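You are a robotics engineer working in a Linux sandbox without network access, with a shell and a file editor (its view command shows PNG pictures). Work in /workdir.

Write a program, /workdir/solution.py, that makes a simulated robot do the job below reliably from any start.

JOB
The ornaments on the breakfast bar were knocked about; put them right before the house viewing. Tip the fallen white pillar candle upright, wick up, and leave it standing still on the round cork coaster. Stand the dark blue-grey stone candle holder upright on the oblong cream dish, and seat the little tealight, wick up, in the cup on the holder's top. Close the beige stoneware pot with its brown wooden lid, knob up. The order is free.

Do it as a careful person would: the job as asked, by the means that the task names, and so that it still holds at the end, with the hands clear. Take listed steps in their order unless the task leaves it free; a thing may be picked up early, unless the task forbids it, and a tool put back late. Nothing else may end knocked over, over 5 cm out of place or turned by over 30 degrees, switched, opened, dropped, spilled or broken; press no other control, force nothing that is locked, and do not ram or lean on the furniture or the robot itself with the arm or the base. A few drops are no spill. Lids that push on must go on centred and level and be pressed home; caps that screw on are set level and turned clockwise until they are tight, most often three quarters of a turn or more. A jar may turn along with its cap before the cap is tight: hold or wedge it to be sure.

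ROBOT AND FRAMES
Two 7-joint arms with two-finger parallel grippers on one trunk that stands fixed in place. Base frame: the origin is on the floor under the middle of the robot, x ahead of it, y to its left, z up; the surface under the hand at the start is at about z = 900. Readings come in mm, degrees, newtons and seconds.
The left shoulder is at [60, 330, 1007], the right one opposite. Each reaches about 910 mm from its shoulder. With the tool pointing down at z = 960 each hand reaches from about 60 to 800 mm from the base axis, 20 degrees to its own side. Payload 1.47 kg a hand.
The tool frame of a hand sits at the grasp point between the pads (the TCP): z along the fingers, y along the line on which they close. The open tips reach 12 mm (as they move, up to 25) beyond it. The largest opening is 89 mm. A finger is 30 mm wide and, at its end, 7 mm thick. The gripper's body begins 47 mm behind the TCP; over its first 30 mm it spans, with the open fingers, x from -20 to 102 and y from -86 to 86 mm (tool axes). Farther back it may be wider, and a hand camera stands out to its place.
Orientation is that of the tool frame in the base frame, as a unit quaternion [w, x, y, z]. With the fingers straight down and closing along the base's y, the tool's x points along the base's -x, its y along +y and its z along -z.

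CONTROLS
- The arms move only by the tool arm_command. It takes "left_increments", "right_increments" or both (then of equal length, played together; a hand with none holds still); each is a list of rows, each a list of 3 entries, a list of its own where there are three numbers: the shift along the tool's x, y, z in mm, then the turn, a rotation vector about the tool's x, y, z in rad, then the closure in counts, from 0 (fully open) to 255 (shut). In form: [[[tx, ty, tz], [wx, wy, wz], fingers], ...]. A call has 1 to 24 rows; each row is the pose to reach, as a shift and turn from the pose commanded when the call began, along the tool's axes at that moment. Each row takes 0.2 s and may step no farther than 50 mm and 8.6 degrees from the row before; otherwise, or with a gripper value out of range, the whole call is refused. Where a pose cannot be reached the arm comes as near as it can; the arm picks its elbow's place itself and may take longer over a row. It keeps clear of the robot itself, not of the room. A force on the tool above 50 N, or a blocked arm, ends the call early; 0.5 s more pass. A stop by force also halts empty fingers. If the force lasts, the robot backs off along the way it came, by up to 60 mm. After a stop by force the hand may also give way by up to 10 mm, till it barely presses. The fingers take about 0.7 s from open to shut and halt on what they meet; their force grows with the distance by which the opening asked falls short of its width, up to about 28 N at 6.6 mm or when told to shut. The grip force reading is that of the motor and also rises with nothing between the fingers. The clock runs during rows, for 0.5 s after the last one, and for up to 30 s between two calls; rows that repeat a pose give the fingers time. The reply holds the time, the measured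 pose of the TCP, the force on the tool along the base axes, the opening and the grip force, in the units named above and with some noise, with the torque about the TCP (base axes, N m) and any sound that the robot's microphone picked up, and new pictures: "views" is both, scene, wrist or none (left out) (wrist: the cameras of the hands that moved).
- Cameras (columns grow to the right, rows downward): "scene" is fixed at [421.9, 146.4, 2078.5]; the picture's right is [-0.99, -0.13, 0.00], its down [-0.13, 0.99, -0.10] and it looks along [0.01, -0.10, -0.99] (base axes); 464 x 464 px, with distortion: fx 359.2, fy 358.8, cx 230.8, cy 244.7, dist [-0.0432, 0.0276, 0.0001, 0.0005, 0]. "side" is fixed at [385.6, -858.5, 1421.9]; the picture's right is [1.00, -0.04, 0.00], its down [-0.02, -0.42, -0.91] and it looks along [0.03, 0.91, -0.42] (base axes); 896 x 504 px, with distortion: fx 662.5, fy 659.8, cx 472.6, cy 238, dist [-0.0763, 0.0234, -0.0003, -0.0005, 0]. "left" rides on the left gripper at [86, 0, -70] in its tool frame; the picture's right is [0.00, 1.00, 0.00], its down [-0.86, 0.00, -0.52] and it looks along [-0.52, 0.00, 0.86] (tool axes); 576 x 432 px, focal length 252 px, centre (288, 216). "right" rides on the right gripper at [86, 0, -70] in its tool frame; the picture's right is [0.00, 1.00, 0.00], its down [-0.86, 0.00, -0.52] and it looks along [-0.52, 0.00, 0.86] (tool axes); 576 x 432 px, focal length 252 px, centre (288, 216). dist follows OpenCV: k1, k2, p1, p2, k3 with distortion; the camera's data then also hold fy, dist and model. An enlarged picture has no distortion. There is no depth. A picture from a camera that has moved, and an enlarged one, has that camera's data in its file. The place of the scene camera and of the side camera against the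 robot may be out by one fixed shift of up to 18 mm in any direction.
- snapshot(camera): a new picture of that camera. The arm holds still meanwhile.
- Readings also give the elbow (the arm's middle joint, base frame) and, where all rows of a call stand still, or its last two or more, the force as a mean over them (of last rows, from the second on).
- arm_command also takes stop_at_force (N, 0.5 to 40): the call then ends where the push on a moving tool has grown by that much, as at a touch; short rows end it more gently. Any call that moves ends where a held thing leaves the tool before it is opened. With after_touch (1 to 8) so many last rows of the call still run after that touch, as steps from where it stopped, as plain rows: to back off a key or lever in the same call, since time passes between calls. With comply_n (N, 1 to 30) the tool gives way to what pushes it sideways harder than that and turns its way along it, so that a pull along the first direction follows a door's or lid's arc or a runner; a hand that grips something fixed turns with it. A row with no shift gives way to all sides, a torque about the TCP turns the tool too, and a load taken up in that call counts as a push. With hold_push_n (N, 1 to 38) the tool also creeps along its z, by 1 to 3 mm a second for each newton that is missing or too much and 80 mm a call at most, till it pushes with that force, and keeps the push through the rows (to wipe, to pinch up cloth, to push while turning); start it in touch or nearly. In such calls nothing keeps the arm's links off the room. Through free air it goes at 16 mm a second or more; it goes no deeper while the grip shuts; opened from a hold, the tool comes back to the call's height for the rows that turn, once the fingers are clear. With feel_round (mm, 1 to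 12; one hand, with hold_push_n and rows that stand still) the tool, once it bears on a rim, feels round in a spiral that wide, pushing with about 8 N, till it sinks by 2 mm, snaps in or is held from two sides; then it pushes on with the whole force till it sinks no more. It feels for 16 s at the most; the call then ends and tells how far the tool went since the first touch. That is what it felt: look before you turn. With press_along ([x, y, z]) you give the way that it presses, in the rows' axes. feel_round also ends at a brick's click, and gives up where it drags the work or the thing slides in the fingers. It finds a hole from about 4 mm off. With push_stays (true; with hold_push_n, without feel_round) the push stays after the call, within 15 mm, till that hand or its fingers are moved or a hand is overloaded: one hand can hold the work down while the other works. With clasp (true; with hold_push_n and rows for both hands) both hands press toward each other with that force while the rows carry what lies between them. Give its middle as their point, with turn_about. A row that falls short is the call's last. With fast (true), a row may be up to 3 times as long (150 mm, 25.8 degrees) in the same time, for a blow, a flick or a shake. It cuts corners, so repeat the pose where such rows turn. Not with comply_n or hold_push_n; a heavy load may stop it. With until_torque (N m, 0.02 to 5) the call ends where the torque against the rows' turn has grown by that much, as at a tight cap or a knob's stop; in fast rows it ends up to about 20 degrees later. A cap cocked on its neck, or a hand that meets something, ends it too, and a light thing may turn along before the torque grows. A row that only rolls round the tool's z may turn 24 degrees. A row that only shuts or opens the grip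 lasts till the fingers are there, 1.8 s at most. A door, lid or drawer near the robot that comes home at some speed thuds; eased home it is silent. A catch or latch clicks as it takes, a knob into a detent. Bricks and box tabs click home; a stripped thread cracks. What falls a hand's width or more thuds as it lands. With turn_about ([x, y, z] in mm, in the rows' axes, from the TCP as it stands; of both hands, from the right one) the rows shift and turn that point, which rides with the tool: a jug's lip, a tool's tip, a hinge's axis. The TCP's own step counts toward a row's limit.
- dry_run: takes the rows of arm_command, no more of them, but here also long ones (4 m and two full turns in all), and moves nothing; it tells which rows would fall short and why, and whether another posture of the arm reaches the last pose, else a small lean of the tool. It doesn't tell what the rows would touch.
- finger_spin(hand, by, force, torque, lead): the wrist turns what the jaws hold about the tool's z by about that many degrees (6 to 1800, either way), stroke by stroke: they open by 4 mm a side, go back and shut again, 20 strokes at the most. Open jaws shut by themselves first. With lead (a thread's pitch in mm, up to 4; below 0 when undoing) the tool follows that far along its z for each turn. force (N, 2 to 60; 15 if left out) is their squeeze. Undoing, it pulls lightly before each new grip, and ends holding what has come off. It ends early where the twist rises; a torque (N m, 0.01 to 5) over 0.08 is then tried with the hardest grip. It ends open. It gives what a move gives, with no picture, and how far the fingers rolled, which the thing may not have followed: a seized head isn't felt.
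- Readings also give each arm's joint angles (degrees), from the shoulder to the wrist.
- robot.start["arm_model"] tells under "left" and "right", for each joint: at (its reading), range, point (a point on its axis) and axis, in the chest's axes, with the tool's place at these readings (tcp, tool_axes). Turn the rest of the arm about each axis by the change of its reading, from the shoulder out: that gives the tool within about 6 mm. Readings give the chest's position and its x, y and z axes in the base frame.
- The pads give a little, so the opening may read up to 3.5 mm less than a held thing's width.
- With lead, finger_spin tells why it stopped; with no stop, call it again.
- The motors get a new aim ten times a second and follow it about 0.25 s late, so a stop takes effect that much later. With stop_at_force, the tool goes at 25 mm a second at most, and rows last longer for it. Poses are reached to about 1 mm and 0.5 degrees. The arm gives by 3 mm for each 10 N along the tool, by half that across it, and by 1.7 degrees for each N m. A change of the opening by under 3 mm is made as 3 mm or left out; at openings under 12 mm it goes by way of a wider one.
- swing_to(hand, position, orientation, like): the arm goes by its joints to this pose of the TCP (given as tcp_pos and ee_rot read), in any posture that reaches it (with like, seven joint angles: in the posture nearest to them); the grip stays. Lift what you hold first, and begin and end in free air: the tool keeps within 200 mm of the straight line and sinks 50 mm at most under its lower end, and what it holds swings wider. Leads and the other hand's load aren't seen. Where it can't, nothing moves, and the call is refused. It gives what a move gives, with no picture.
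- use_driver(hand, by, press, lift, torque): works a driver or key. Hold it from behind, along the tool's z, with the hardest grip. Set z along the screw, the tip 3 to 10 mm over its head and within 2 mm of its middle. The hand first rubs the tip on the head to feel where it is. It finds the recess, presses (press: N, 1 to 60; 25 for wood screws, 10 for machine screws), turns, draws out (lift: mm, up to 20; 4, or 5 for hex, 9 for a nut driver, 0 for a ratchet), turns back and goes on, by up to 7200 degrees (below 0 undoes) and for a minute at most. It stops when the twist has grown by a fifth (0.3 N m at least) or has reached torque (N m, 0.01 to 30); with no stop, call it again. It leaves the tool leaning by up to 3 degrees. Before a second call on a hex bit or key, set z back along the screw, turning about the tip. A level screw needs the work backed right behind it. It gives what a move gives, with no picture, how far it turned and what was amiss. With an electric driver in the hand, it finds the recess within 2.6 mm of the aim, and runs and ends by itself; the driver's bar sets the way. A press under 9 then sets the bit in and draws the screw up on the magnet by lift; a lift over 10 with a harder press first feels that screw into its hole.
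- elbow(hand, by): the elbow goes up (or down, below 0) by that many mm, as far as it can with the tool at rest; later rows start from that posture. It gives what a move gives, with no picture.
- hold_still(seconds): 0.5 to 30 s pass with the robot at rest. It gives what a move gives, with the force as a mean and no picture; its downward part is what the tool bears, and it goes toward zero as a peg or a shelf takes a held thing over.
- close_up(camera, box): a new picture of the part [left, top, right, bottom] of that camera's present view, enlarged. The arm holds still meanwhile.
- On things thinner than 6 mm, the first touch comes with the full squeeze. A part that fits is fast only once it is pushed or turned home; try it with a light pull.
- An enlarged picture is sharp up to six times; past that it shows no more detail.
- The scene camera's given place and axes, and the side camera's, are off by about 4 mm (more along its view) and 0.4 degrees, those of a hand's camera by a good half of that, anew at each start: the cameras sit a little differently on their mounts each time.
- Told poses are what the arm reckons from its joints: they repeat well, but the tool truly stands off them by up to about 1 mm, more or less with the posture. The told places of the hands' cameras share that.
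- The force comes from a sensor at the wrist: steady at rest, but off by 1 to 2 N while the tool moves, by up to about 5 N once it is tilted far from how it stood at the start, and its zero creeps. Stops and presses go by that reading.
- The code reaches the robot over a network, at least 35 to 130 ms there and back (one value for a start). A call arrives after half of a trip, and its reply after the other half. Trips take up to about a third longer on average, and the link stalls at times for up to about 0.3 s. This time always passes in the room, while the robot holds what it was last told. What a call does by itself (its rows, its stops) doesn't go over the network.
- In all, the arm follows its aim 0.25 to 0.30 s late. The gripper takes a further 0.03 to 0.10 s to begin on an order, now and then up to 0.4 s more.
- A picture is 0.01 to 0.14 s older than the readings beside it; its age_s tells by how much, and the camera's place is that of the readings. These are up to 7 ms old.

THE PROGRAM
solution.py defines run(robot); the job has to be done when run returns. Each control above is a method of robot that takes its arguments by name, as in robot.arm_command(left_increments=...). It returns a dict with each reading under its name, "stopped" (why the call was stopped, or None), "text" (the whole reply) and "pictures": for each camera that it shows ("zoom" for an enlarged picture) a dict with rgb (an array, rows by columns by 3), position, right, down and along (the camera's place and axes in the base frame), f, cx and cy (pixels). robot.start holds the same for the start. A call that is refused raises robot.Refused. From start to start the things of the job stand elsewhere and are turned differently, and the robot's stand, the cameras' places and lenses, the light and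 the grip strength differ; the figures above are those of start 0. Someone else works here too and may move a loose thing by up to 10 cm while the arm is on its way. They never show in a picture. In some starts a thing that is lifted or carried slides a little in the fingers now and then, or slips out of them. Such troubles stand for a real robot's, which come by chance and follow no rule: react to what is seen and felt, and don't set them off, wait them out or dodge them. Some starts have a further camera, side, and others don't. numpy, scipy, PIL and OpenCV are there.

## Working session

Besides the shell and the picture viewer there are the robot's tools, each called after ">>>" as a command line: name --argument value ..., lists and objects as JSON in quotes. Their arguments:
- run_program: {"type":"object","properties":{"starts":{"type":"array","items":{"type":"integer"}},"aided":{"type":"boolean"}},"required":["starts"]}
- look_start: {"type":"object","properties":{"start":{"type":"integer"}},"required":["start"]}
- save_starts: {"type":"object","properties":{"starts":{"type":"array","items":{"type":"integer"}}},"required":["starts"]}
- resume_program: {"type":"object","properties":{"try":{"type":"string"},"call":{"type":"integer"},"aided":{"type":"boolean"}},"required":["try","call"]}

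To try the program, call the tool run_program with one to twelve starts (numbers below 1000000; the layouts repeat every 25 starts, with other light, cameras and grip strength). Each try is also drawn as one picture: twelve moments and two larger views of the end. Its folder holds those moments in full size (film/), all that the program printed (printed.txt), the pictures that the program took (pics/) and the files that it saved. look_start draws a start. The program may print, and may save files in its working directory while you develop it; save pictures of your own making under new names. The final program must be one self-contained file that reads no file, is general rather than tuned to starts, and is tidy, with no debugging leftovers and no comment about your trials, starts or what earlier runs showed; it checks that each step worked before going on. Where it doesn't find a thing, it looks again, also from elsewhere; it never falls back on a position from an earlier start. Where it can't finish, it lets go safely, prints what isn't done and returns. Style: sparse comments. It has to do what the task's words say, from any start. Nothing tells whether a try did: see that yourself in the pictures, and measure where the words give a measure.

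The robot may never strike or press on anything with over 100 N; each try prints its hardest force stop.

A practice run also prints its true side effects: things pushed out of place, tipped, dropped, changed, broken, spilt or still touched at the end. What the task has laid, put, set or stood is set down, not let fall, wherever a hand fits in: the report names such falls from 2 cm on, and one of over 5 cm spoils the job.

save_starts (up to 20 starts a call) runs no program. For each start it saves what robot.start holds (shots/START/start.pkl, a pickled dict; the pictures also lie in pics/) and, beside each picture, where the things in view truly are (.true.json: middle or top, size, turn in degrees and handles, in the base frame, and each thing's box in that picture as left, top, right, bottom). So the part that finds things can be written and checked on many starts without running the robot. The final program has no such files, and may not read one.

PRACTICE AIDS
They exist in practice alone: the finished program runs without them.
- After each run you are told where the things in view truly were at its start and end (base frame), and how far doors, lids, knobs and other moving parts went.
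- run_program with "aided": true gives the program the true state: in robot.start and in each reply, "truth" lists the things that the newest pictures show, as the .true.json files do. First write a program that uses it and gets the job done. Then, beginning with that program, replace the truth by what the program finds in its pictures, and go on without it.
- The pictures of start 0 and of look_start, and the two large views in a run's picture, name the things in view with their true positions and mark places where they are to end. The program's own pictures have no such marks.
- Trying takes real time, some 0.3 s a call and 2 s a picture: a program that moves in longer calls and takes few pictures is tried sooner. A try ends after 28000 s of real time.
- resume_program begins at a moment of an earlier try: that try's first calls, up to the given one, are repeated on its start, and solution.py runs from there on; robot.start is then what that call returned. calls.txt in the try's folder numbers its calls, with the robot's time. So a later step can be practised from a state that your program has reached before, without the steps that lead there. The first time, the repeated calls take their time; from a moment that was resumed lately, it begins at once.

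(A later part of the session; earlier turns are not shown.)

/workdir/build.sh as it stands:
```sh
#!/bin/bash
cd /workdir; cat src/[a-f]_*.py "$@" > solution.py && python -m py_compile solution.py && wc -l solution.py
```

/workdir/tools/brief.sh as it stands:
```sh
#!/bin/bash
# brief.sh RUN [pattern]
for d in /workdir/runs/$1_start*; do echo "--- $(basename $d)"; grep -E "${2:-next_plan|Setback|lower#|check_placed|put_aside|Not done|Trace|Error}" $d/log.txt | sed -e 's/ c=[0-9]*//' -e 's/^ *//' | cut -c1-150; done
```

```bash
cd /workdir; cat src/f_job.py; cat dev/spy.py
```

```text
@dataclass
class Plan:
    cost: float
    grasp: int
    stand_off: np.ndarray
    hand: Hand
    goal: Thing
    onto: str


class Job:
    def __init__(self, robot):
        self.link, self.world = Link(robot), World()
        self.hands = [Hand(self.link, side, self.world) for side in ("left", "right")]
        self.wicks_found = set()
        self.tries = dict.fromkeys(GOALS, 0)

    def tour(self, posts):
        """Yields each hand at each of the posts that it can safely reach."""
        for hand in self.hands:
            for q, cost in (hand.post(*post) for post in posts):
                with suppress(Blocked):
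                    if cost < TOO_COSTLY:
                        hand.swing(q)
                        yield hand
            hand.go_home()

    def find(self, name, views, known):
        """Seeks the named thing in the views; tells whether it is plain to see."""
        under = name in GOALS and {**known, **self.world.things}.get(GOALS[name].onto)
        finds = search(name, views, self.world.besides(name), under and goal_on(under, name))
        least = SEEN + (0.1 if name in ("candle", "dish", "tealight") else 0)
        if finds and finds[0][0] > least:
            self.world.things[name] = finds[0][1]
        return bool(finds) and finds[0][0] > least + 0.06

    def survey(self, thorough):
        """Looks whether all is where it was, and seeks from further places whatever is not."""
        world = self.world
        for hand in self.hands:
            if hand.bar_tone is None:
                hand.calibrate()
            hand.go_home()
        known, views = world.things, [hand.look() for hand in self.hands]
        if thorough or len(confirmed(known, views)) < len(PARTS):
            views += [hand.look() for hand in self.tour(INNER_POSTS)]
            world.clutter = clutter(views, [])
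            for posts in FURTHER_POSTS:
                views += [hand.look() for hand in self.tour(posts)]
                world.things = confirmed(known, views)
                self.wicks_found &= world.things.keys()
                plain = [self.find(name, views, known) for name in PARTS if name not in world.things]
                world.things = {**covered(known, world.things), **world.things}
                world.clutter = clutter(views, world.besides())
                if all(plain) and not thorough:
                    break
        if "candle" in world.things:
            self.find_wick("candle")
        if world.in_place("tealight"):
            self.find_wick("tealight")

    def wick_vote(self, hand, thing):
        """1 if the thing's top seems to be its wick end, -1 if its foot does, 0 if neither shows."""
        view = hand.look()
        sign = np.sign((view.eye - thing.middle) @ thing.axis)
        end = thing if sign > 0 else thing.reversed()
        face = end.at(end.height)
        clear = self.world.in_sight(face, view.eye, [thing.name, GOALS[thing.name].onto])
        if not clear or view.shows(face) < 1 or unit(view.eye - face) @ end.axis < 0.2:
            return 0
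        close = hand.zoom(view, face, 3.5 * thing.radius)
        mark = wick_mark(fit(end, [close], [4, 4, 4, 0, 0, 0], 6), close)
        return sign * (int(mark > 1.9) - int(mark < 1.4))

    def find_wick(self, name):
        """Turns the thing's pose end for end if need be, so that its axis points to the wick."""
        if name in self.wicks_found:
            return
        thing = self.world.things[name]
        votes = int(thing.upright) + sum(self.wick_vote(hand, thing) for hand in self.hands)
        for posts in (INNER_POSTS, *FURTHER_POSTS):
            if abs(votes) < 2:
                votes += sum(self.wick_vote(hand, thing) for hand in self.tour(posts))
        self.world.things[name] = thing if votes >= 0 else thing.reversed()
        self.wicks_found.add(name)

    def inspect(self, hand, name, close=False):
        """Looks whether the thing still is where it was, and refines its pose."""
        thing, others, view = self.world.things.pop(name), self.world.besides(), hand.look()
        posed = fit(thing, [view], [3, 3, 0.3, 0, 0, 0], 5, others) if close else settle(thing, [view], others)
        if rating(posed, [view], others, shaded=close) < SEEN or norm(posed.middle - thing.middle) > 12:
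            raise Setback(f"the {name} is not where it was seen")
        self.world.things[name] = posed
        return posed

    def choose(self, goal, onto):
        thing = self.world.things[goal.name]
        plans = [Plan(*hand.planner.pick(thing, goal, onto), hand, goal, onto) for hand in self.hands]
        return min(plans, key=lambda plan: plan.cost)

    def options(self, name):
        """Plans to take the thing to its goal, or to a free spot where it is tipped or handed on."""
        thing, spots = self.world.things[name], self.world.free_spots(name, MIDDLE)[:3]
        if style_of(thing).end_lean:
            return [self.choose(spot.tipped(style_of(thing).end_lean), None) for spot in spots]
        direct = self.choose(self.world.goal(name), GOALS[name].onto)
        if direct.cost < TOO_COSTLY or norm((thing.foot - MIDDLE) * FLAT) < 100:
            return [direct]
        relays = [self.choose(spot, None) for spot in spots]
        return [direct] + [replace(relay, cost=relay.cost + 4) for relay in relays]

    def take(self, plan):
        def grasp(thing):
            return [column[plan.grasp] for column in grasps(thing)[:2]]

        hand, name = plan.hand, plan.goal.name
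        style = hand.style = style_of(self.world.things[name])
        p, R = grasp(self.world.things[name])
        try:
            hand.swing(hand.planner.ascent(plan.stand_off, p - STAND_OFF * R[:, 2], R, hand.q)[0])
            hand.fingers(style.opening)
            hand.go([(p - STAND_OFF * R[:, 2], R)], stop_at_force=4)
            p, R = grasp(self.inspect(hand, name))
            hand.go([(p - 0.7 * STAND_OFF * R[:, 2], R), (p, R)], stop_at_force=4)
        except Blocked:
            self.world.blocked[name].append(R)
            raise
        thing = self.inspect(hand, name, close=True)
        if norm(grasp(thing)[0] - p) > 4:
            raise Setback(f"the {name} has shifted")
        hand.fingers(style.width - 12)
        if abs(hand.width - style.width) > 5:
            raise Setback(f"the fingers did not close on the {name}")
        hand.grasp_axes, across = hand.R, hand.R[:, 1]
        thing = thing.moved(-((thing.at(style.levels[0]) - hand.p) @ across) * across)
        hand.hold(thing.moved(0, rot(turning(thing.axis, unit(thing.axis - (thing.axis @ across) * across))), hand.p))

    def check_load(self, hand, view):
        """Notes how the load now sits in the fingers; tells whether the view shows that."""
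        if not hand.loaded:
            raise Setback(f"the {hand.load.name} has left the fingers")
        mark, thing = in_grip(hand.held, view, hand.p, hand.R, hand.width)
        if mark > SEEN_AGAIN:
            hand.hold(thing)
        return mark > SEEN_AGAIN

    def check_target(self, hand, view, onto):
        target, others = self.world.things[onto], [hand.held, *self.world.besides(onto, hand.load.name)]
        sight = view.share_in_sight(target, others)
        if sight > 0.3:
            posed = settle(target, [view], others)
            if rating(posed, [view], others) > SEEN:
                self.world.things[onto] = posed
            elif sight > 0.55:
                raise Setback(f"the {onto} is not where it was seen")

    def sighted_goal(self, hand, goal, onto):
        """Looks at the load and at what it goes onto, and gives the goal as it now is."""
        view = hand.look()
        self.check_load(hand, view)
        if not onto:
            return goal
        self.check_target(hand, view, onto)
        return self.world.goal(goal.name)

    def route(self, hand, goal, onto):
        state = hand.q[None], hand.p[None], hand.R[None]
        (cost,), (turn,), (margin,) = hand.planner.carry(hand.held, goal, onto, *state, hand.style)
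        return cost, Route(self.world, hand.held, goal, hand.p, hand.R, turn, margin)

    def carry(self, hand, goal, onto):
        """Brings the load over its goal, looking at both on the way; gives the tool's pose for landing."""
        for _ in range(14):
            hand.raise_elbow()
            goal = self.sighted_goal(hand, goal, onto)
            cost, route = self.route(hand, goal, onto)
            if cost > TOO_COSTLY:
                raise Setback(f"there is no safe way to set the {goal.name} down there")
            if route.length < 8 and norm(route.tipping) < 0.1 and not route.turn:
                return route.landing()[:2]
            hand.go(route.next_leg())
        raise Setback(f"the {goal.name} does not stay put in the fingers")

    def seated(self, hand, goal, onto):
        """Whether the load, which now bears on something, is where it should be."""
        shown = self.check_load(hand, hand.look())
        if onto == "holder":
            return hand.lowest_tip < self.world.things[onto].top + 3.8
        rise, lean = (2, 2.5) if onto == "pot" else (4.5, 5)
        return shown and -4.5 < hand.held.foot[2] - goal.foot[2] < rise and hand.held.lean < lean

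    def lower(self, hand, goal, onto, p, R):
        if not hand.move([(p - UP * 12, R)], pace=2, stop_at_force=3):
            return False
        if self.seated(hand, goal, onto):
            return True
        if onto == "pot":
            hand.play([(hand.p, hand.R)] * 3, hold_push_n=8, feel_round=4, press_along=(-UP @ hand.R).tolist())
            return self.seated(hand, goal, onto)
        return False

    def set_down(self, hand, goal, onto):
        hover = UP * (24 if onto == "holder" else 11)
        for _ in range(4):
            p, R = self.carry(hand, goal, onto)
            hand.go([(p * FLAT + UP * hand.p[2], R)])
            hand.move([(p + hover, R)], stop_at_force=4)
            goal = self.sighted_goal(hand, goal, onto)
            Q = rot(turning(hand.held.axis, UP))
            p, R = goal.foot + Q @ (hand.p - hand.held.foot), Q @ hand.R
            if norm(p + hover - hand.p) < 10:
                hand.go([(p + hover, R)], pace=5)
                if self.lower(hand, goal, onto, p, R):
                    return
            hand.go([(hand.p + UP * 20, hand.R)])
        raise Setback(f"the {goal.name} does not come to rest")

    def tip_down(self, hand, goal):
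        p, R = self.carry(hand, goal, None)
        hand.go([(p + UP * 15, R)])
        hand.move([(p - UP * 2, R)], pace=2, stop_at_force=3)

    def put_aside(self, hand):
        """Sets the load on a free spot, or failing that on whatever is under it."""
        with suppress(Setback):
            self.check_load(hand, hand.look())
            for spot in self.world.free_spots(hand.load.name, hand.p)[:12]:
                if self.route(hand, spot, None)[0] < TOO_COSTLY - 2:
                    return self.set_down(hand, spot, None)
        if hand.loaded:
            hand.move([(hand.p * FLAT + UP * (TABLE + 25), hand.R)], stop_at_force=3)

    def check_placed(self, hand, thing):
        view = hand.look()
        posed = fit(settle(thing, [view], []), [view], [3, 3, 3, 0.06, 0.06, 0.05], 3)
        if rating(posed, [view]) < SEEN:
            del self.world.things[thing.name]
            raise Setback(f"the {thing.name} is not where it was set down")
        self.world.things[thing.name] = posed

    def transfer(self, plan):
        hand, goal, onto = plan.hand, plan.goal, plan.onto
        try:
            self.take(plan)
            hand.go(Route(self.world, hand.held, goal, hand.p, hand.R, withdraw=hand.style.withdraw).lift(), pace=20)
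            if hand.style.end_lean:
                return self.tip_down(hand, goal)
            self.set_down(hand, goal, onto)
            R = rot(turning(hand.held.axis, UP)) @ hand.held.R
            thing = Thing(goal.name, hand.held.foot * FLAT + UP * goal.foot[2], R)
        except Setback:
            if hand.loaded:
                self.world.blocked[goal.name].append(hand.grasp_axes)
                self.put_aside(hand)
            raise
        finally:
            hand.let_go()
        self.wicks_found.discard(thing.name)
        self.check_placed(hand, thing)

    def undone(self):
        return [name for name in GOALS if not self.world.in_place(name)]

    def ready(self, name):
        things, onto = self.world.things, GOALS[name].onto
        graspable = name in things and style_of(things[name])
        return graspable and onto in things and onto not in self.undone() and self.tries[name] < 6

    def next_plan(self):
        """The first step that is easy, else the one that is least hard."""
        plans = [plan for name in filter(self.ready, self.undone()) for plan in self.options(name)]
        return min((plan for plan in plans if plan.cost < 2 * TOO_COSTLY), default=None,
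                   key=lambda plan: max(plan.cost, 4) + 2 * (self.tries[plan.goal.name] // 2))

    def step(self, thorough=False):
        """Looks round and does the next step; tells whether there was one."""
        self.survey(thorough)
        plan = self.next_plan()
        if plan:
            self.tries[plan.goal.name] += 1
            self.transfer(plan)
        return bool(plan)

    def run(self):
        for _ in range(30):
            try:
                if not self.step() and not (self.undone() and self.step(thorough=True)):
                    break
            except Setback as setback:
                print(f"Setback: {setback}")
        for hand in self.hands:
            with suppress(Setback):
                hand.go_home()
        for name in self.undone():
            print(f"Not done: the {name} is not upright in its place on the {GOALS[name].onto}.")
        if not self.undone():
            print("All is in place.")


def run(robot):
    Job(robot).run()


# ---- development logging only: reads the truth for the log, never feeds it to the job
import pickle, time, functools, traceback
np.set_printoptions(precision=1, suppress=True, linewidth=200)
_log = open('log.txt', 'w'); _print = print
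def print(*a): _log.write(' '.join(map(str, a)) + '\n'); _log.flush()
NAMES = {'pillar candle':'candle','coaster':'coaster','stone candle holder':'holder','butter dish':'dish','tealight':'tealight','wooden lid':'lid','stoneware pot':'pot'}
MID = dict(candle=59.5, coaster=3, holder=62, dish=8, tealight=8, lid=16, pot=37)
TRUE, DATA, STACK, JOB = {}, [], [], []
def err(th):
    t = TRUE.get(th.name)
    return f"{th.name} {th.at(MID[th.name])} lean {th.lean:.1f}" + (f" ERR {th.at(MID[th.name]) - t['centre']} true tilt {t['tilt']}" if t else '')
_call = Link.call
def call(self, control, **a):
    r = _call(self, control, **a)
    for t in r.get('truth') or []:
        if t['name'] in NAMES: TRUE[NAMES[t['name']]] = t
    if control in ('snapshot', 'close_up'):
        h = [h for h in JOB[0].hands if h.side == a['camera']][0]
        P = dict(r['pictures'][h.side if control == 'snapshot' else 'zoom']); P['png'] = cv2.imencode('.png', P.pop('rgb'))[1]
        with open('data2.pkl', 'ab') as f:
            pickle.dump(dict(n=len(DATA), tag='/'.join(STACK), zoom=control == 'close_up', side=h.side, p=h.p, R=h.R, q=h.q, width=h.width, pic=P, truth=dict(TRUE), mount=h.mount, bar=h.bar_tone,
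                load=h.load and (h.load.name, h.load.foot, h.load.R), things={k: (t.foot, t.R) for k, t in JOB[0].world.things.items()}), f)
        DATA.append(0)
    elif control == 'elbow' or 'leant' in r['text']:
        print('      ARM', control, a.get('by'), r['left_elbow'], r['right_elbow'], [l for l in r['text'].split('\n') if 'leant' in l or 'press of' in l])
    elif r.get('stopped') or a.get('feel_round'):
        side = 'left' if 'left_increments' in a or a.get('hand') == 'left' else 'right'
        print('      stop:', (r['stopped'] or '').split(';')[0].split(': ')[-1][:40], r[side + '_tcp_pos'], 'F', r[side + '_force'], 'w', r[side + '_grip_width'], r['text'][:400].replace('\n', ' ') if a.get('feel_round') else '')
    return r
Link.call = call
def spy(owner, name, show):
    f = getattr(owner, name) if owner else globals()[name]
    @functools.wraps(f)
    def g(*a, **k):
        STACK.append(name); t0 = time.process_time()
        try: r = f(*a, **k)
        finally: STACK.pop()
        s = show(r, *a)
        if s: print('  ' * len(STACK) + f"{name}#{len(DATA) - 1} t={JOB[0].link.readings['t']:.0f} c={time.process_time() - t0:.0f}", s)
        return r
    setattr(owner, name, g) if owner else globals().__setitem__(name, g)
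_rating = rating; LAST = [0]
def rating(*a, **k):
    LAST[0] = r = _rating(*a, **k)
    if STACK and STACK[-1] == 'confirmed': CONF.append(f'{a[0].name[:4]} {r:.2f}/{norm(a[0].middle - JOB[0].world.things.get(a[0].name, a[0]).middle):.0f}')
    if STACK and STACK[-1] == 'inspect': print(f'      rating {r:.2f}', err(a[0]))
    return r
CONF = []
def _conf(r, *a):
    s = ' '.join(CONF); CONF.clear(); LAST[0] = 0; return s
spy(None, 'confirmed', _conf)
spy(None, 'search', lambda r, n, *a: ' '.join(f'{m:.2f}' + ('' if norm(t.middle - r[0][1].middle) < 15 else '*') for m, t in r) + ' ' + (err(r[0][1]) if r else n))
spy(None, 'wick_mark', lambda r, t, v: f'{r:.1f} axis {t.axis} facing {unit(v.eye - t.at(t.height)) @ t.axis:.2f}')
spy(Job, 'wick_vote', lambda r, j, h, t: f"{t.name} {h.side} vote {r}")
def _plan(r, j):
    t = j.world.things[r.goal.name]
    return f"{t.name}>{r.onto} {r.hand.side} cost {r.cost:.1f} " + ('' if r.grasp is None else 'yaw %.0f tilt %.0f' % (np.degrees(bearing(grasps(t)[1][r.grasp][:, 0])), np.degrees(np.arcsin(grasps(t)[1][r.grasp][2, 0]))))
spy(Job, 'options', lambda r, j, *a: ' | '.join(_plan(x, j) for x in r))
spy(Job, 'tip_down', lambda r, j, h, g: f'at {h.p} ' + err(h.held))
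spy(Job, 'next_plan', lambda r, j: r and '== ' + _plan(r, j))
spy(Job, 'put_aside', lambda r, j, h: f'at {h.p}')
spy(Job, 'lower', lambda r, j, h, g, o, *a: f'{r} foot {h.held.foot - g.foot} lean {h.held.lean:.1f}' + (f" tip {h.lowest_tip - j.world.things[o].top:.1f}" if o == 'holder' else ''))
spy(Job, 'inspect', lambda r, *a: '')
spy(Job, 'take', lambda r, j, p: f'width {p.hand.width} ' + err(p.hand.held))
spy(None, 'in_grip', lambda r, t, *a: f'{r[0]:.2f} moved {norm(r[1].middle - t.middle):.1f} ' + err(r[1]))
spy(Job, 'check_target', lambda r, j, h, v, o: f"{rating(settle(j.world.things[o], [v], [h.held]), [v], [h.held]):.2f} sight {v.share_in_sight(j.world.things[o], [h.held]):.2f} " + err(j.world.things[o]))
spy(Job, 'route', lambda r, *a: f'cost {r[0]:.1f} turn {np.degrees(r[1].turn):.0f} margin {r[1].margin} bow {norm(r[1].bow):.0f}')
spy(Job, 'check_placed', lambda r, j, h, t: f'{LAST[0]:.2f} in place {j.world.in_place(t.name)} ' + err(j.world.things[t.name]))
spy(Job, 'survey', lambda r, j, *a: 'undone ' + ' '.join(j.undone()))
_init = Job.__init__
def init(self, robot):
    JOB.append(self); _init(self, robot)
Job.__init__ = init
_run = run
def run(robot):
    try: _run(robot)
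    except Exception:
        print(traceback.format_exc()); _print(traceback.format_exc()[-600:])
    _print(open('log.txt').read().strip().split('\n')[-1], 'setbacks', open('log.txt').read().count('Setback'), 'ARM', open('log.txt').read().count('ARM'), [l for l in JOB[0].link.readings['text'].split('\n') if 'press of' in l])
```

```bash
cd /workdir; ./build.sh dev/spy.py
```

```text
1467 solution.py
```

>>> run_program --starts '[90,91,92,93,94,95,96,97,98,99]' --aided true

```text
start 90: the program ran to its end; ended at 318 s after 150 calls; force stops 0; side effects: none; picture: runs/032_start90/film.png
truly, at the start (base frame, mm): pillar candle middle [606.0, 55.0, 934.0], turned -2.0 degrees; coaster middle [610.0, 360.0, 903.0], turned -90.0 degrees; stone candle holder middle [734.0, -322.0, 962.0], turned -68.0 degrees; butter dish middle [415.0, 212.0, 908.0], turned -178.0 degrees; tealight middle [576.0, 270.0, 908.0], turned -22.0 degrees; candle holder cup top [734.0, -322.0, 1007.0], turned -90.0 degrees; wooden lid middle [600.0, -85.0, 916.0], turned -89.0 degrees; stoneware pot middle [447.0, 431.0, 937.0], turned -38.0 degrees
truly, at the end (base frame, mm): pillar candle middle [610.0, 359.0, 965.0], turned -81.0 degrees; coaster middle [610.0, 359.0, 903.0], turned -90.0 degrees; stone candle holder middle [416.0, 212.0, 968.0], turned -21.0 degrees; butter dish middle [415.0, 212.0, 908.0], turned -178.0 degrees; tealight middle [416.0, 212.0, 1022.0], turned -21.0 degrees; candle holder cup top [416.0, 212.0, 1013.0], turned -43.0 degrees; wooden lid middle [447.0, 431.0, 986.0], turned -90.0 degrees; stoneware pot middle [447.0, 431.0, 937.0], turned -38.0 degrees; leaf bunch middle [800.0, -370.0, 1092.0], turned -90.0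 degrees
truly, parts that move: kettle switch turns from 0 (shut) to 14 (open) degrees: 0 at the start, 0 to 0 on the way, 0 at the end
All is in place. setbacks 0 ARM 0 []

start 91: the program ran to its end; ended at 396 s after 176 calls; force stops 0; side effects: none; picture: runs/032_start91/film.png
truly, at the start (base frame, mm): pillar candle middle [605.0, 56.0, 946.0], turned 32.0 degrees; coaster middle [550.0, 400.0, 903.0], turned 78.0 degrees; stone candle holder middle [734.0, -322.0, 962.0], turned -68.0 degrees; butter dish middle [635.0, 72.0, 908.0], turned 1.0 degrees; tealight middle [614.0, 198.0, 908.0], turned -22.0 degrees; candle holder cup top [734.0, -322.0, 1007.0], turned -90.0 degrees; wooden lid middle [600.0, -85.0, 916.0], turned -89.0 degrees; stoneware pot middle [420.0, 358.0, 937.0], turned 60.0 degrees
truly, at the end (base frame, mm): pillar candle middle [551.0, 400.0, 965.0], turned -82.0 degrees; coaster middle [550.0, 399.0, 903.0], turned 78.0 degrees; stone candle holder middle [635.0, 73.0, 968.0], turned -26.0 degrees; butter dish middle [635.0, 72.0, 908.0], turned 1.0 degrees; tealight middle [635.0, 72.0, 1022.0], turned -22.0 degrees; candle holder cup top [635.0, 73.0, 1013.0], turned -48.0 degrees; wooden lid middle [421.0, 358.0, 986.0], turned -89.0 degrees; stoneware pot middle [420.0, 358.0, 937.0], turned 60.0 degrees; leaf bunch middle [800.0, -370.0, 1092.0], turned -90.0 degrees
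truly, parts that move: kettle switch turns from 0 (shut) to 14 (open) degrees: 0 at the start, 0 to 0 on the way, 0 at the end
All is in place. setbacks 1 ARM 0 []

start 92: the program ran to its end; ended at 401 s after 186 calls; force stops 0; side effects: none; picture: runs/032_start92/film.png
truly, at the start (base frame, mm): pillar candle middle [615.0, -21.0, 947.0], turned -28.0 degrees; coaster middle [545.0, 539.0, 903.0], turned -152.0 degrees; stone candle holder middle [734.0, -372.0, 962.0], turned -68.0 degrees; butter dish middle [632.0, 54.0, 908.0], turned -14.0 degrees; tealight middle [597.0, 319.0, 908.0], turned -47.0 degrees; candle holder cup top [734.0, -372.0, 1007.0], turned -90.0 degrees; wooden lid middle [600.0, -135.0, 916.0], turned -89.0 degrees; stoneware pot middle [363.0, 68.0, 937.0], turned 139.0 degrees
truly, at the end (base frame, mm): pillar candle middle [547.0, 540.0, 965.0], turned -66.0 degrees; coaster middle [545.0, 539.0, 903.0], turned -152.0 degrees; stone candle holder middle [633.0, 55.0, 968.0], turned -21.0 degrees; butter dish middle [632.0, 54.0, 908.0], turned -14.0 degrees; tealight middle [632.0, 56.0, 1022.0], turned -46.0 degrees; candle holder cup top [633.0, 55.0, 1013.0], turned -43.0 degrees; wooden lid middle [362.0, 67.0, 986.0], turned -90.0 degrees; stoneware pot middle [363.0, 68.0, 937.0], turned 139.0 degrees; leaf bunch middle [800.0, -420.0, 1092.0], turned -90.0 degrees
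truly, parts that move: kettle switch turns from 0 (shut) to 14 (open) degrees: 0 at the start, 0 to 0 on the way, 0 at the end
All is in place. setbacks 1 ARM 0 []

start 93: the program ran to its end; ended at 358 s after 169 calls; force stops 0; side effects: none; picture: runs/032_start93/film.png
truly, at the start (base frame, mm): pillar candle middle [556.0, -45.0, 934.0], turned -2.0 degrees; coaster middle [471.0, 245.0, 903.0], turned -48.0 degrees; stone candle holder middle [684.0, -422.0, 962.0], turned -68.0 degrees; butter dish middle [336.0, -156.0, 908.0], turned 154.0 degrees; tealight middle [714.0, 15.0, 908.0], turned 43.0 degrees; candle holder cup top [684.0, -422.0, 1007.0], turned -90.0 degrees; wooden lid middle [550.0, -185.0, 916.0], turned -89.0 degrees; stoneware pot middle [519.0, 62.0, 937.0], turned -99.0 degrees; mug middle [720.0, 230.0, 947.0], turned -120.0 degrees
truly, at the end (base frame, mm): pillar candle middle [472.0, 244.0, 965.0], turned -112.0 degrees; coaster middle [471.0, 245.0, 903.0], turned -48.0 degrees; stone candle holder middle [336.0, -155.0, 968.0], turned 27.0 degrees; butter dish middle [336.0, -156.0, 908.0], turned 154.0 degrees; tealight middle [336.0, -156.0, 1022.0], turned 39.0 degrees; candle holder cup top [336.0, -155.0, 1013.0], turned 5.0 degrees; wooden lid middle [520.0, 61.0, 986.0], turned -90.0 degrees; stoneware pot middle [519.0, 62.0, 937.0], turned -99.0 degrees; leaf bunch middle [750.0, -470.0, 1092.0], turned -90.0 degrees; sugar bowl lid middle [680.0, 520.0, 976.0], turned -90.0 degrees; teaspoon middle [615.0, 410.0, 907.0], turned -82.0 degrees
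All is in place. setbacks 0 ARM 0 []

start 94: the program ran to its end; ended at 494 s after 208 calls; force stops 0; side effects: none; picture: runs/032_start94/film.png
truly, at the start (base frame, mm): pillar candle middle [556.0, 5.0, 934.0], turned -2.0 degrees; coaster middle [683.0, 110.0, 903.0], turned 2.0 degrees; stone candle holder middle [684.0, -372.0, 962.0], turned -68.0 degrees; butter dish middle [325.0, -183.0, 908.0], turned -72.0 degrees; tealight middle [465.0, 335.0, 908.0], turned 99.0 degrees; candle holder cup top [684.0, -372.0, 1007.0], turned -90.0 degrees; wooden lid middle [550.0, -135.0, 916.0], turned -89.0 degrees; stoneware pot middle [483.0, 147.0, 937.0], turned 166.0 degrees
truly, at the end (base frame, mm): pillar candle middle [683.0, 110.0, 965.0], turned -125.0 degrees; coaster middle [682.0, 110.0, 903.0], turned 2.0 degrees; stone candle holder middle [324.0, -183.0, 968.0], turned -88.0 degrees; butter dish middle [325.0, -183.0, 908.0], turned -72.0 degrees; tealight middle [323.0, -183.0, 1022.0], turned 101.0 degrees; candle holder cup top [324.0, -183.0, 1013.0], turned -110.0 degrees; wooden lid middle [483.0, 150.0, 986.0], turned -78.0 degrees; stoneware pot middle [483.0, 150.0, 937.0], turned 166.0 degrees; leaf bunch middle [750.0, -420.0, 1092.0], turned -90.0 degrees; teaspoon middle [615.0, 460.0, 907.0], turned -82.0 degrees
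truly, parts that move: kettle switch turns from 0 (shut) to 14 (open) degrees: 0 at the start, 0 to 0 on the way, 0 at the end
All is in place. setbacks 2 ARM 0 []

start 95: the program ran to its end; ended at 310 s after 148 calls; force stops 0; side effects: none; picture: runs/032_start95/film.png
truly, at the start (base frame, mm): pillar candle middle [556.0, -45.0, 934.0], turned -2.0 degrees; coaster middle [612.0, 69.0, 903.0], turned -92.0 degrees; stone candle holder middle [684.0, -422.0, 962.0], turned -68.0 degrees; butter dish middle [389.0, -98.0, 908.0], turned 115.0 degrees; tealight middle [368.0, 189.0, 908.0], turned 31.0 degrees; candle holder cup top [684.0, -422.0, 1007.0], turned -90.0 degrees; wooden lid middle [550.0, -185.0, 916.0], turned -89.0 degrees; stoneware pot middle [404.0, 356.0, 937.0], turned 166.0 degrees; mug middle [720.0, 230.0, 947.0], turned -120.0 degrees
truly, at the end (base frame, mm): pillar candle middle [613.0, 70.0, 965.0], turned -121.0 degrees; coaster middle [612.0, 69.0, 903.0], turned -92.0 degrees; stone candle holder middle [390.0, -97.0, 968.0], turned 21.0 degrees; butter dish middle [389.0, -98.0, 908.0], turned 115.0 degrees; tealight middle [390.0, -97.0, 1022.0], turned 31.0 degrees; candle holder cup top [390.0, -97.0, 1013.0], turned -1.0 degrees; wooden lid middle [404.0, 356.0, 986.0], turned -90.0 degrees; stoneware pot middle [404.0, 356.0, 937.0], turned 166.0 degrees; leaf bunch middle [750.0, -470.0, 1092.0], turned -90.0 degrees; sugar bowl lid middle [680.0, 520.0, 976.0], turned -90.0 degrees; teaspoon middle [615.0, 410.0, 907.0], turned -82.0 degrees
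truly, parts that move: kettle switch turns from 0 (shut) to 14 (open) degrees: 0 at the start, 0 to 0 on the way, 0 at the end
All is in place. setbacks 0 ARM 0 []

start 96: the program ran to its end; ended at 395 s after 177 calls; force stops 0; side effects: none; picture: runs/032_start96/film.png
truly, at the start (base frame, mm): pillar candle middle [606.0, 6.0, 934.0], turned -2.0 degrees; coaster middle [527.0, 248.0, 903.0], turned 98.0 degrees; stone candle holder middle [734.0, -372.0, 962.0], turned -68.0 degrees; butter dish middle [393.0, -166.0, 908.0], turned -111.0 degrees; tealight middle [477.0, 135.0, 908.0], turned -133.0 degrees; candle holder cup top [734.0, -372.0, 1007.0], turned -90.0 degrees; wooden lid middle [600.0, -135.0, 916.0], turned -89.0 degrees; stoneware pot middle [492.0, 416.0, 937.0], turned -66.0 degrees
truly, at the end (base frame, mm): pillar candle middle [527.0, 248.0, 965.0], turned -82.0 degrees; coaster middle [527.0, 247.0, 903.0], turned 97.0 degrees; stone candle holder middle [393.0, -167.0, 968.0], turned 4.0 degrees; butter dish middle [393.0, -166.0, 908.0], turned -111.0 degrees; tealight middle [393.0, -168.0, 1022.0], turned -117.0 degrees; candle holder cup top [393.0, -167.0, 1013.0], turned -18.0 degrees; wooden lid middle [493.0, 416.0, 986.0], turned -89.0 degrees; stoneware pot middle [492.0, 416.0, 937.0], turned -66.0 degrees; leaf bunch middle [800.0, -420.0, 1092.0], turned -90.0 degrees
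truly, parts that move: kettle switch turns from 0 (shut) to 14 (open) degrees: 0 at the start, 0 to 0 on the way, 0 at the end
All is in place. setbacks 1 ARM 0 []

start 97: the program ran to its end; ended at 347 s after 158 calls; force stops 0; side effects: none; picture: runs/032_start97/film.png
truly, at the start (base frame, mm): pillar candle middle [556.0, -45.0, 934.0], turned -2.0 degrees; coaster middle [576.0, 146.0, 903.0], turned -152.0 degrees; stone candle holder middle [684.0, -422.0, 962.0], turned -68.0 degrees; butter dish middle [310.0, -110.0, 908.0], turned -57.0 degrees; tealight middle [626.0, -15.0, 908.0], turned -57.0 degrees; candle holder cup top [684.0, -422.0, 1007.0], turned -90.0 degrees; wooden lid middle [550.0, -185.0, 916.0], turned -89.0 degrees; stoneware pot middle [416.0, 188.0, 937.0], turned 86.0 degrees; mug middle [720.0, 230.0, 947.0], turned -120.0 degrees
truly, at the end (base frame, mm): pillar candle middle [576.0, 149.0, 965.0], turned -93.0 degrees; coaster middle [576.0, 146.0, 903.0], turned -152.0 degrees; stone candle holder middle [310.0, -108.0, 968.0], turned 50.0 degrees; butter dish middle [310.0, -110.0, 908.0], turned -57.0 degrees; tealight middle [309.0, -108.0, 1022.0], turned -52.0 degrees; candle holder cup top [310.0, -108.0, 1013.0], turned 28.0 degrees; wooden lid middle [416.0, 187.0, 986.0], turned -55.0 degrees; stoneware pot middle [416.0, 188.0, 937.0], turned 86.0 degrees; leaf bunch middle [750.0, -470.0, 1092.0], turned -90.0 degrees; sugar bowl lid middle [680.0, 520.0, 976.0], turned -90.0 degrees; teaspoon middle [615.0, 410.0, 907.0], turned -82.0 degrees
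All is in place. setbacks 0 ARM 1 []

start 98: the program ran to its end; ended at 316 s after 152 calls; force stops 0; side effects: none; picture: runs/032_start98/film.png
truly, at the start (base frame, mm): pillar candle middle [634.0, -1.0, 934.0], turned -2.0 degrees; coaster middle [488.0, 487.0, 903.0], turned -164.0 degrees; stone candle holder middle [734.0, -372.0, 962.0], turned -68.0 degrees; butter dish middle [363.0, -81.0, 908.0], turned -12.0 degrees; tealight middle [495.0, 12.0, 908.0], turned 179.0 degrees; candle holder cup top [734.0, -372.0, 1007.0], turned -90.0 degrees; wooden lid middle [600.0, -135.0, 916.0], turned -89.0 degrees; stoneware pot middle [319.0, 149.0, 937.0], turned -175.0 degrees
truly, at the end (base frame, mm): pillar candle middle [488.0, 487.0, 965.0], turned -35.0 degrees; coaster middle [488.0, 487.0, 903.0], turned -164.0 degrees; stone candle holder middle [363.0, -81.0, 968.0], turned 18.0 degrees; butter dish middle [363.0, -81.0, 908.0], turned -12.0 degrees; tealight middle [364.0, -79.0, 1022.0], turned -180.0 degrees; candle holder cup top [363.0, -81.0, 1013.0], turned -4.0 degrees; wooden lid middle [320.0, 149.0, 986.0], turned -90.0 degrees; stoneware pot middle [319.0, 149.0, 937.0], turned -175.0 degrees; leaf bunch middle [800.0, -420.0, 1092.0], turned -90.0 degrees
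truly, parts that move: kettle switch turns from 0 (shut) to 14 (open) degrees: 0 at the start, 0 to 0 on the way, 0 at the end
All is in place. setbacks 0 ARM 0 []

start 99: the program ran to its end; ended at 317 s after 152 calls; force stops 0; side effects: none; picture: runs/032_start99/film.png
truly, at the start (base frame, mm): pillar candle middle [556.0, -45.0, 934.0], turned -2.0 degrees; coaster middle [505.0, 474.0, 903.0], turned -45.0 degrees; stone candle holder middle [684.0, -422.0, 962.0], turned -68.0 degrees; butter dish middle [380.0, -186.0, 908.0], turned 149.0 degrees; tealight middle [610.0, -49.0, 908.0], turned 19.0 degrees; candle holder cup top [684.0, -422.0, 1007.0], turned -90.0 degrees; wooden lid middle [550.0, -185.0, 916.0], turned -89.0 degrees; stoneware pot middle [412.0, 36.0, 937.0], turned -79.0 degrees
truly, at the end (base frame, mm): pillar candle middle [506.0, 474.0, 965.0], turned -82.0 degrees; coaster middle [506.0, 474.0, 903.0], turned -45.0 degrees; stone candle holder middle [377.0, -188.0, 968.0], turned 20.0 degrees; butter dish middle [380.0, -186.0, 908.0], turned 149.0 degrees; tealight middle [377.0, -189.0, 1022.0], turned 17.0 degrees; candle holder cup top [377.0, -188.0, 1013.0], turned -2.0 degrees; wooden lid middle [412.0, 36.0, 986.0], turned -89.0 degrees; stoneware pot middle [412.0, 36.0, 937.0], turned -79.0 degrees; leaf bunch middle [750.0, -470.0, 1092.0], turned -90.0 degrees; sugar bowl lid middle [680.0, 520.0, 976.0], turned -90.0 degrees; teaspoon middle [615.0, 410.0, 907.0], turned -82.0 degrees
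truly, parts that move: kettle switch turns from 0 (shut) to 14 (open) degrees: 0 at the start, 0 to 0 on the way, 0 at the end
All is in place. setbacks 0 ARM 0 []
```

```bash
cd /workdir; tools/brief.sh 032 'Setback|put_aside|Not done|Trace|Error|ARM|False'
```

```text
--- 032_start90
--- 032_start91
Setback: stopped in row 9 (right hand): the force on the tool changed by as much as was asked
--- 032_start92
Setback: the lid is not where it was seen
--- 032_start93
--- 032_start94
Setback: the lid is not where it was seen
Setback: stopped in row 6 (right hand): the held thing left the tool
--- 032_start95
--- 032_start96
Setback: the tealight is not where it was seen
--- 032_start97
ARM elbow 73.90000000000009 [76.0, 278.0, 1299.8] [-16.9, -549.1, 1193.0] []
--- 032_start98
--- 032_start99
```

```bash
cd /workdir; grep -vE "wick|search|rating" runs/032_start94/log.txt | cut -c1-170 | head -120
```

```text
survey#15 t=59 c=48 undone candle lid holder tealight
  options#15 t=59 c=1 candle>coaster left cost 0.7 yaw -92 tilt 32
  options#15 t=59 c=1 lid>pot right cost 1.4 yaw 90 tilt 9
  options#15 t=59 c=0 holder>dish right cost 1.7 yaw 4 tilt 75
next_plan#15 t=59 c=2 == candle>coaster left cost 0.7 yaw -92 tilt 32
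take#17 t=114 c=0 width 64.4 candle [556.5   6.1 933.6] lean 90.1 ERR [ 0.5  1.1 -0.4] true tilt 90
in_grip#18 t=116 c=1 0.68 moved 0.5 candle [ 556.2    6.4 1015.9] lean 91.5 ERR [ 0.2  0.4 -1.1] true tilt 90
check_target#18 t=116 c=0 0.49 sight 0.27 coaster [683.6 108.7 902.9] lean 0.0 ERR [ 0.6 -1.3 -0.1] true tilt 0
route#18 t=116 c=0 cost 0.7 turn -68 margin 22.0 bow 40
in_grip#19 t=120 c=1 0.57 moved 2.2 candle [660.3  41.7 981.3] lean 31.7 ERR [ 0.3  1.7 -0.7] true tilt 31
check_target#19 t=120 c=0 0.45 sight 0.22 coaster [683.6 108.7 902.9] lean 0.0 ERR [ 0.6 -1.3 -0.1] true tilt 0
route#19 t=120 c=0 cost 0.5 turn 0 margin 55.0 bow 0
in_grip#20 t=123 c=1 0.53 moved 0.1 candle [ 683.6  108.3 1015.4] lean 0.2 ERR [0.6 1.3 0.4] true tilt 1
check_target#20 t=123 c=0 0.45 sight 0.28 coaster [683.6 108.7 902.9] lean 0.0 ERR [ 0.6 -1.3 -0.1] true tilt 0
route#20 t=123 c=0 cost 0.3 turn 0 margin 22.0 bow 0
in_grip#21 t=128 c=1 0.52 moved 3.7 candle [683.6 109.1 972.6] lean 0.6 ERR [0.6 1.1 0.6] true tilt 2
check_target#21 t=128 c=0 0.45 sight 0.39 coaster [683.  110.8 903.2] lean 0.0 ERR [0.  0.8 0.2] true tilt 0
      stop: the force on the tool changed by as much [677.6, 104.5, 1001.2] F [0.3, -0.1, -1.9] w 64.4 
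  in_grip#22 t=132 c=1 0.51 moved 0.2 candle [683.5 110.7 966.6] lean 0.4 ERR [0.5 1.7 0.6] true tilt 1
lower#22 t=132 c=1 True foot [ 0.3 -0.5  0.8] lean 0.4
check_placed#23 t=136 c=0 0.55 in place True candle [683.  110.7 966. ] lean 0.3 ERR [-0.   0.7  1. ] true tilt 0
  confirmed#25 t=145 c=0 dish 0.65/4 hold 0.46/3 pot 0.43/2 coas 0.52/3 lid 0.45/6 teal 0.58/2 cand 0.57/3
survey#29 t=145 c=1 undone lid holder tealight
  options#29 t=145 c=1 lid>pot right cost 1.4 yaw 90 tilt 9
  options#29 t=145 c=0 holder>dish right cost 1.7 yaw 4 tilt 75
next_plan#29 t=145 c=1 == lid>pot right cost 1.4 yaw 90 tilt 9
Setback: the lid is not where it was seen
  confirmed#33 t=181 c=0 dish 0.65/4 hold 0.47/3 pot 0.41/2 coas 0.53/3 teal 0.59/2 cand 0.57/3
  confirmed#39 t=226 c=1 dish 0.68/1 hold 0.45/1 pot 0.46/2 coas 0.43/1 teal 0.56/1 cand 0.54/1
survey#39 t=226 c=12 undone lid holder tealight
  options#39 t=226 c=1 lid>pot left cost 0.7 yaw 30 tilt 0
  options#39 t=226 c=0 holder>dish right cost 1.7 yaw 4 tilt 75
next_plan#39 t=226 c=1 == lid>pot left cost 0.7 yaw 30 tilt 0
take#41 t=260 c=0 width 18.4 lid [ 456.  -152.4  916.6] lean 0.2 ERR [1.  0.6 0.6] true tilt 0
in_grip#42 t=261 c=0 0.56 moved 0.5 lid [ 455.5 -152.5  949.7] lean 0.9 ERR [0.5 0.5 0.7] true tilt 0
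check_target#42 t=261 c=0 0.00 sight 0.00 pot [481.7 145.2 937.1] lean 0.0 ERR [-1.3 -1.8  0.1] true tilt 0
route#42 t=261 c=0 cost 0.3 turn 0 margin 22.0 bow 0
in_grip#43 t=264 c=0 0.56 moved 0.7 lid [ 473.8   45.2 1008.9] lean 5.2 ERR [ 0.8  0.2 -0.1] true tilt 5
check_target#43 t=264 c=0 0.66 sight 1.00 pot [483.2 146.5 938. ] lean 0.0 ERR [ 0.2 -0.5  1. ] true tilt 0
route#43 t=264 c=0 cost 0.3 turn 0 margin 22.0 bow 0
in_grip#44 t=266 c=0 0.53 moved 1.0 lid [ 483.5  146.9 1010.8] lean 3.9 ERR [ 0.5  0.9 -0.2] true tilt 3
check_target#44 t=266 c=0 0.43 sight 0.46 pot [483.3 146.9 938.1] lean 0.0 ERR [ 0.3 -0.1  1.1] true tilt 0
route#44 t=266 c=0 cost 0.4 turn 0 margin 22.0 bow 0
in_grip#45 t=269 c=0 0.53 moved 0.1 lid [483.4 147.  998. ] lean 2.1 ERR [ 0.4  0.  -0. ] true tilt 1
check_target#45 t=269 c=0 0.50 sight 0.36 pot [483.3 146.5 938.1] lean 0.0 ERR [ 0.3 -0.5  1.1] true tilt 0
      stop: the force on the tool changed by as much [484.3, 144.4, 1016.7] F [0.5, -0.3, 0.9] w 18.4 
  in_grip#46 t=273 c=0 0.55 moved 1.1 lid [483.9 146.4 988.9] lean 3.4 ERR [ 0.9  0.4 -0.1] true tilt 4
      stop:  [485.0, 148.7, 1013.2] F [-2.9, 0.5, 8.3] w 18.4 t: 290.0 left_tcp_pos: [485.0, 148.7, 1013.2] left_ee_rot: [-0.079, 0.962, 0.262, -0.013] left_force: [-2.9,
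  in_grip#47 t=290 c=0 0.57 moved 0.8 lid [483.7 151.4 985.9] lean 0.9 ERR [ 0.7  0.4 -0.1] true tilt 0
lower#47 t=290 c=0 True foot [ 0.3  4.7 -1.1] lean 0.9
check_placed#48 t=294 c=0 0.61 in place True lid [483.8 150.3 987.1] lean 0.5 ERR [0.8 0.3 1.1] true tilt 0
  confirmed#50 t=300 c=0 coas 0.52/3 dish 0.65/4 hold 0.48/4 pot 0.25/3 teal 0.57/1 cand 0.59/4 lid 0.56/3
survey#50 t=300 c=1 undone holder tealight
  options#50 t=300 c=0 holder>dish right cost 1.7 yaw 4 tilt 75
next_plan#50 t=300 c=0 == holder>dish right cost 1.7 yaw 4 tilt 75
take#52 t=321 c=0 width 66.8 holder [ 684.9 -370.8  962.9] lean 0.2 ERR [-0.1  0.2  0.9] true tilt 0
      stop: the held thing left the tool [602.1, -371.0, 1026.0] F [-0.3, -1.1, 0.0] w 52.9 
Setback: stopped in row 6 (right hand): the held thing left the tool
  confirmed#54 t=334 c=0 coas 0.52/3 dish 0.64/3 pot 0.28/4 teal 0.57/1 cand 0.60/3 lid 0.56/3 hold 0.45/17
  confirmed#60 t=379 c=1 coas 0.43/2 dish 0.69/1 pot 0.42/3 teal 0.57/1 cand 0.55/2 lid 0.46/4 hold 0.19/7
survey#60 t=379 c=10 undone holder tealight
  options#60 t=379 c=0 holder>dish right cost 1.0 yaw -8 tilt 75
next_plan#60 t=379 c=0 == holder>dish right cost 1.0 yaw -8 tilt 75
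take#62 t=408 c=0 width 66.8 holder [ 670.1 -370.6  962.6] lean 0.1 ERR [0.1 0.4 0.6] true tilt 0
in_grip#63 t=410 c=1 0.56 moved 0.9 holder [ 581.4 -355.4  983.2] lean 0.6 ERR [-0.6  0.6  1.2] true tilt 1
check_target#63 t=410 c=0 0.00 sight 0.00 dish [ 324.4 -183.3  908.2] lean 0.0 ERR [-0.6 -0.3  0.2] true tilt 0
route#63 t=410 c=0 cost 0.7 turn -22 margin 22.0 bow 0
in_grip#64 t=412 c=1 0.59 moved 0.1 holder [ 504.5 -303.6  983.8] lean 0.4 ERR [ 0.5 -0.6  0.8] true tilt 0
check_target#64 t=412 c=0 0.00 sight 0.00 dish [ 324.4 -183.3  908.2] lean 0.0 ERR [-0.6 -0.3  0.2] true tilt 0
route#64 t=412 c=0 cost 0.6 turn 0 margin 22.0 bow 0
in_grip#65 t=415 c=1 0.57 moved 0.1 holder [ 414.8 -243.1  996.2] lean 0.5 ERR [-0.2 -0.1  0.2] true tilt 0
check_target#65 t=415 c=0 0.00 sight 0.03 dish [ 324.4 -183.3  908.2] lean 0.0 ERR [-0.6 -0.3  0.2] true tilt 0
route#65 t=415 c=0 cost 0.6 turn 0 margin 22.0 bow 0
in_grip#66 t=418 c=1 0.59 moved 0.1 holder [ 324.  -183.7  995.7] lean 0.3 ERR [ 0.  -0.7  0.7] true tilt 1
check_target#66 t=418 c=0 0.00 sight 0.00 dish [ 324.4 -183.3  908.2] lean 0.0 ERR [-0.6 -0.3  0.2] true tilt 0
route#66 t=418 c=0 cost 0.5 turn 0 margin 22.0 bow 0
in_grip#67 t=422 c=1 0.56 moved 0.0 holder [ 324.4 -183.6  979.7] lean 0.3 ERR [ 0.4 -1.6  0.7] true tilt 1
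check_target#67 t=422 c=0 0.00 sight 0.00 dish [ 324.4 -183.3  908.2] lean 0.0 ERR [-0.6 -0.3  0.2] true tilt 0
      stop: the force on the tool changed by as much [316.2, -181.5, 1012.5] F [0.0, -0.5, -6.0] w 66.5 
  in_grip#68 t=426 c=1 0.57 moved 0.1 holder [ 324.  -184.1  969.3] lean 0.1 ERR [ 1.  -1.1  0.3] true tilt 0
lower#68 t=426 c=1 True foot [-0.5 -1.   1.2] lean 0.1
check_placed#69 t=431 c=0 0.58 in place True holder [ 324.4 -183.2  969.1] lean 0.3 ERR [ 0.4 -0.2  1.1] true tilt 0
  confirmed#71 t=442 c=0 coas 0.52/2 pot 0.26/2 dish 0.60/3 teal 0.58/2 cand 0.58/2 lid 0.56/3 hold 0.54/3
survey#71 t=442 c=0 undone tealight
  options#71 t=442 c=1 tealight>holder left cost 0.3 yaw -90 tilt 0
next_plan#71 t=442 c=1 == tealight>holder left cost 0.3 yaw -90 tilt 0
take#73 t=467 c=0 width 37.6 tealight [464.  335.8 907.6] lean 0.0 ERR [ 0.   0.8 -1.4] true tilt 0
in_grip#74 t=468 c=0 0.53 moved 0.6 tealight [464.2 335.5 930.6] lean 0.7 ERR [ 0.2  0.5 -0.4] true tilt 0
check_target#74 t=468 c=0 0.00 sight 0.00 holder [ 324.4 -183.2  969.1] lean 0.3 ERR [ 0.4 -0.2  1.1] true tilt 0
route#74 t=468 c=0 cost 0.3 turn 0 margin 22.0 bow 0
in_grip#75 t=474 c=0 0.51 moved 0.4 tealight [ 349.7  -91.3 1050.1] lean 0.3 ERR [-0.3  0.7  0.1] true tilt 0
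check_target#75 t=474 c=0 0.48 sight 0.42 holder [ 323.6 -182.4  968.8] lean 0.3 ERR [-0.4  0.6  0.8] true tilt 0
route#75 t=474 c=0 cost 0.3 turn 0 margin 22.0 bow 0
in_grip#76 t=476 c=0 0.58 moved 0.2 tealight [ 323.4 -183.2 1059.6] lean 0.4 ERR [ 0.4  0.8 -0.4] true tilt 1
check_target#76 t=476 c=0 0.48 sight 0.60 holder [ 323.3 -183.   968.7] lean 0.3 ERR [-0.7 -0.   0.7] true tilt 0
route#76 t=476 c=0 cost 0.3 turn 0 margin 22.0 bow 0
in_grip#77 t=478 c=0 0.60 moved 0.7 tealight [ 322.8 -183.1 1046.1] lean 0.2 ERR [-0.2 -0.1  0.1] true tilt 0
check_target#77 t=478 c=0 0.49 sight 0.55 holder [ 323.4 -183.   968.7] lean 0.3 ERR [-0.6 -0.   0.7] true tilt 0
      stop: the force on the tool changed by as much [323.2, -183.0, 1055.6] F [0.1, 0.5, 1.4] w 37.6 
  in_grip#78 t=482 c=0 0.47 moved 0.2 tealight [ 323.1 -183.1 1034.8] lean 0.3 ERR [ 0.1 -0.1  0.8] true tilt 1
lower#78 t=482 c=0 True foot [-0.2 -0.1 13.1] lean 0.3 tip 0.6
check_placed#79 t=485 c=0 0.55 in place True tealight [ 323.1 -182.7 1020.9] lean 1.7 ERR [ 0.1  0.3 -1.1] true tilt 0
  confirmed#81 t=493 c=0 coas 0.52/2 pot 0.30/3 dish 0.61/3 cand 0.58/3 lid 0.56/3 hold 0.52/3 teal 0.50/3
survey#84 t=493 c=1 undone 
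All is in place.
```

```bash
cd /workdir; grep -vE "wick|search" runs/032_start91/log.txt | grep -B8 -A10 Setback | cut -c1-170; cat runs/032_start91/printed.txt | head
```

```text
  in_grip#37 t=200 c=0 0.55 moved 0.2 lid [420.1 357.9 985.7] lean 0.4 ERR [-0.9 -0.1 -1.3] true tilt 1
lower#37 t=200 c=0 True foot [ 0.7  0.1 -0.7] lean 0.4
check_placed#38 t=203 c=0 0.57 in place True lid [420.2 358.2 986.4] lean 1.0 ERR [-0.8  0.2  0.4] true tilt 0
  confirmed#40 t=212 c=0 dish 0.78/2 hold 0.44/2 pot 0.41/2 coas 0.42/4 teal 0.39/2 cand 0.56/3 lid 0.51/1
survey#40 t=212 c=1 undone holder tealight
  options#40 t=212 c=0 holder>dish right cost 2.4 yaw -1 tilt 75
next_plan#40 t=212 c=0 == holder>dish right cost 2.4 yaw -1 tilt 75
      stop: the force on the tool changed by as much [650.3, -321.8, 1040.3] F [-0.3, 0.3, 0.2] w 82.1 
Setback: stopped in row 9 (right hand): the force on the tool changed by as much as was asked
  confirmed#42 t=240 c=0 dish 0.76/2 hold 0.18/10 pot 0.43/2 coas 0.41/5 teal 0.39/2 cand 0.55/4 lid 0.51/1
  confirmed#48 t=288 c=1 dish 0.78/1 hold 0.05/4 pot 0.41/1 coas 0.50/2 teal 0.56/0 cand 0.64/2 lid 0.52/1
survey#48 t=288 c=8 undone holder tealight
  options#48 t=288 c=1 holder>dish right cost 0.8 yaw -47 tilt 75
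next_plan#48 t=288 c=1 == holder>dish right cost 0.8 yaw -47 tilt 75
      rating 0.57 holder [ 682.1 -344.6  962.1] lean 0.0 ERR [ 1.1 -1.6  0.1] true tilt 0
      rating 0.51 holder [ 681.8 -344.2  962.5] lean 0.0 ERR [ 0.8 -1.2  0.5] true tilt 0
take#50 t=315 c=0 width 67.3 holder [ 681.6 -344.3  962.5] lean 0.1 ERR [ 0.6 -1.3  0.5] true tilt 0
in_grip#51 t=317 c=1 0.54 moved 0.5 holder [ 620.9 -278.5  983.8] lean 0.2 ERR [ 0.9 -0.5  0.8] true tilt 0
check_target#51 t=317 c=0 0.00 sight 0.00 dish [635.5  72.9 908.2] lean 0.0 ERR [0.5 0.9 0.2] true tilt 0
All is in place. setbacks 1 ARM 0 []
```

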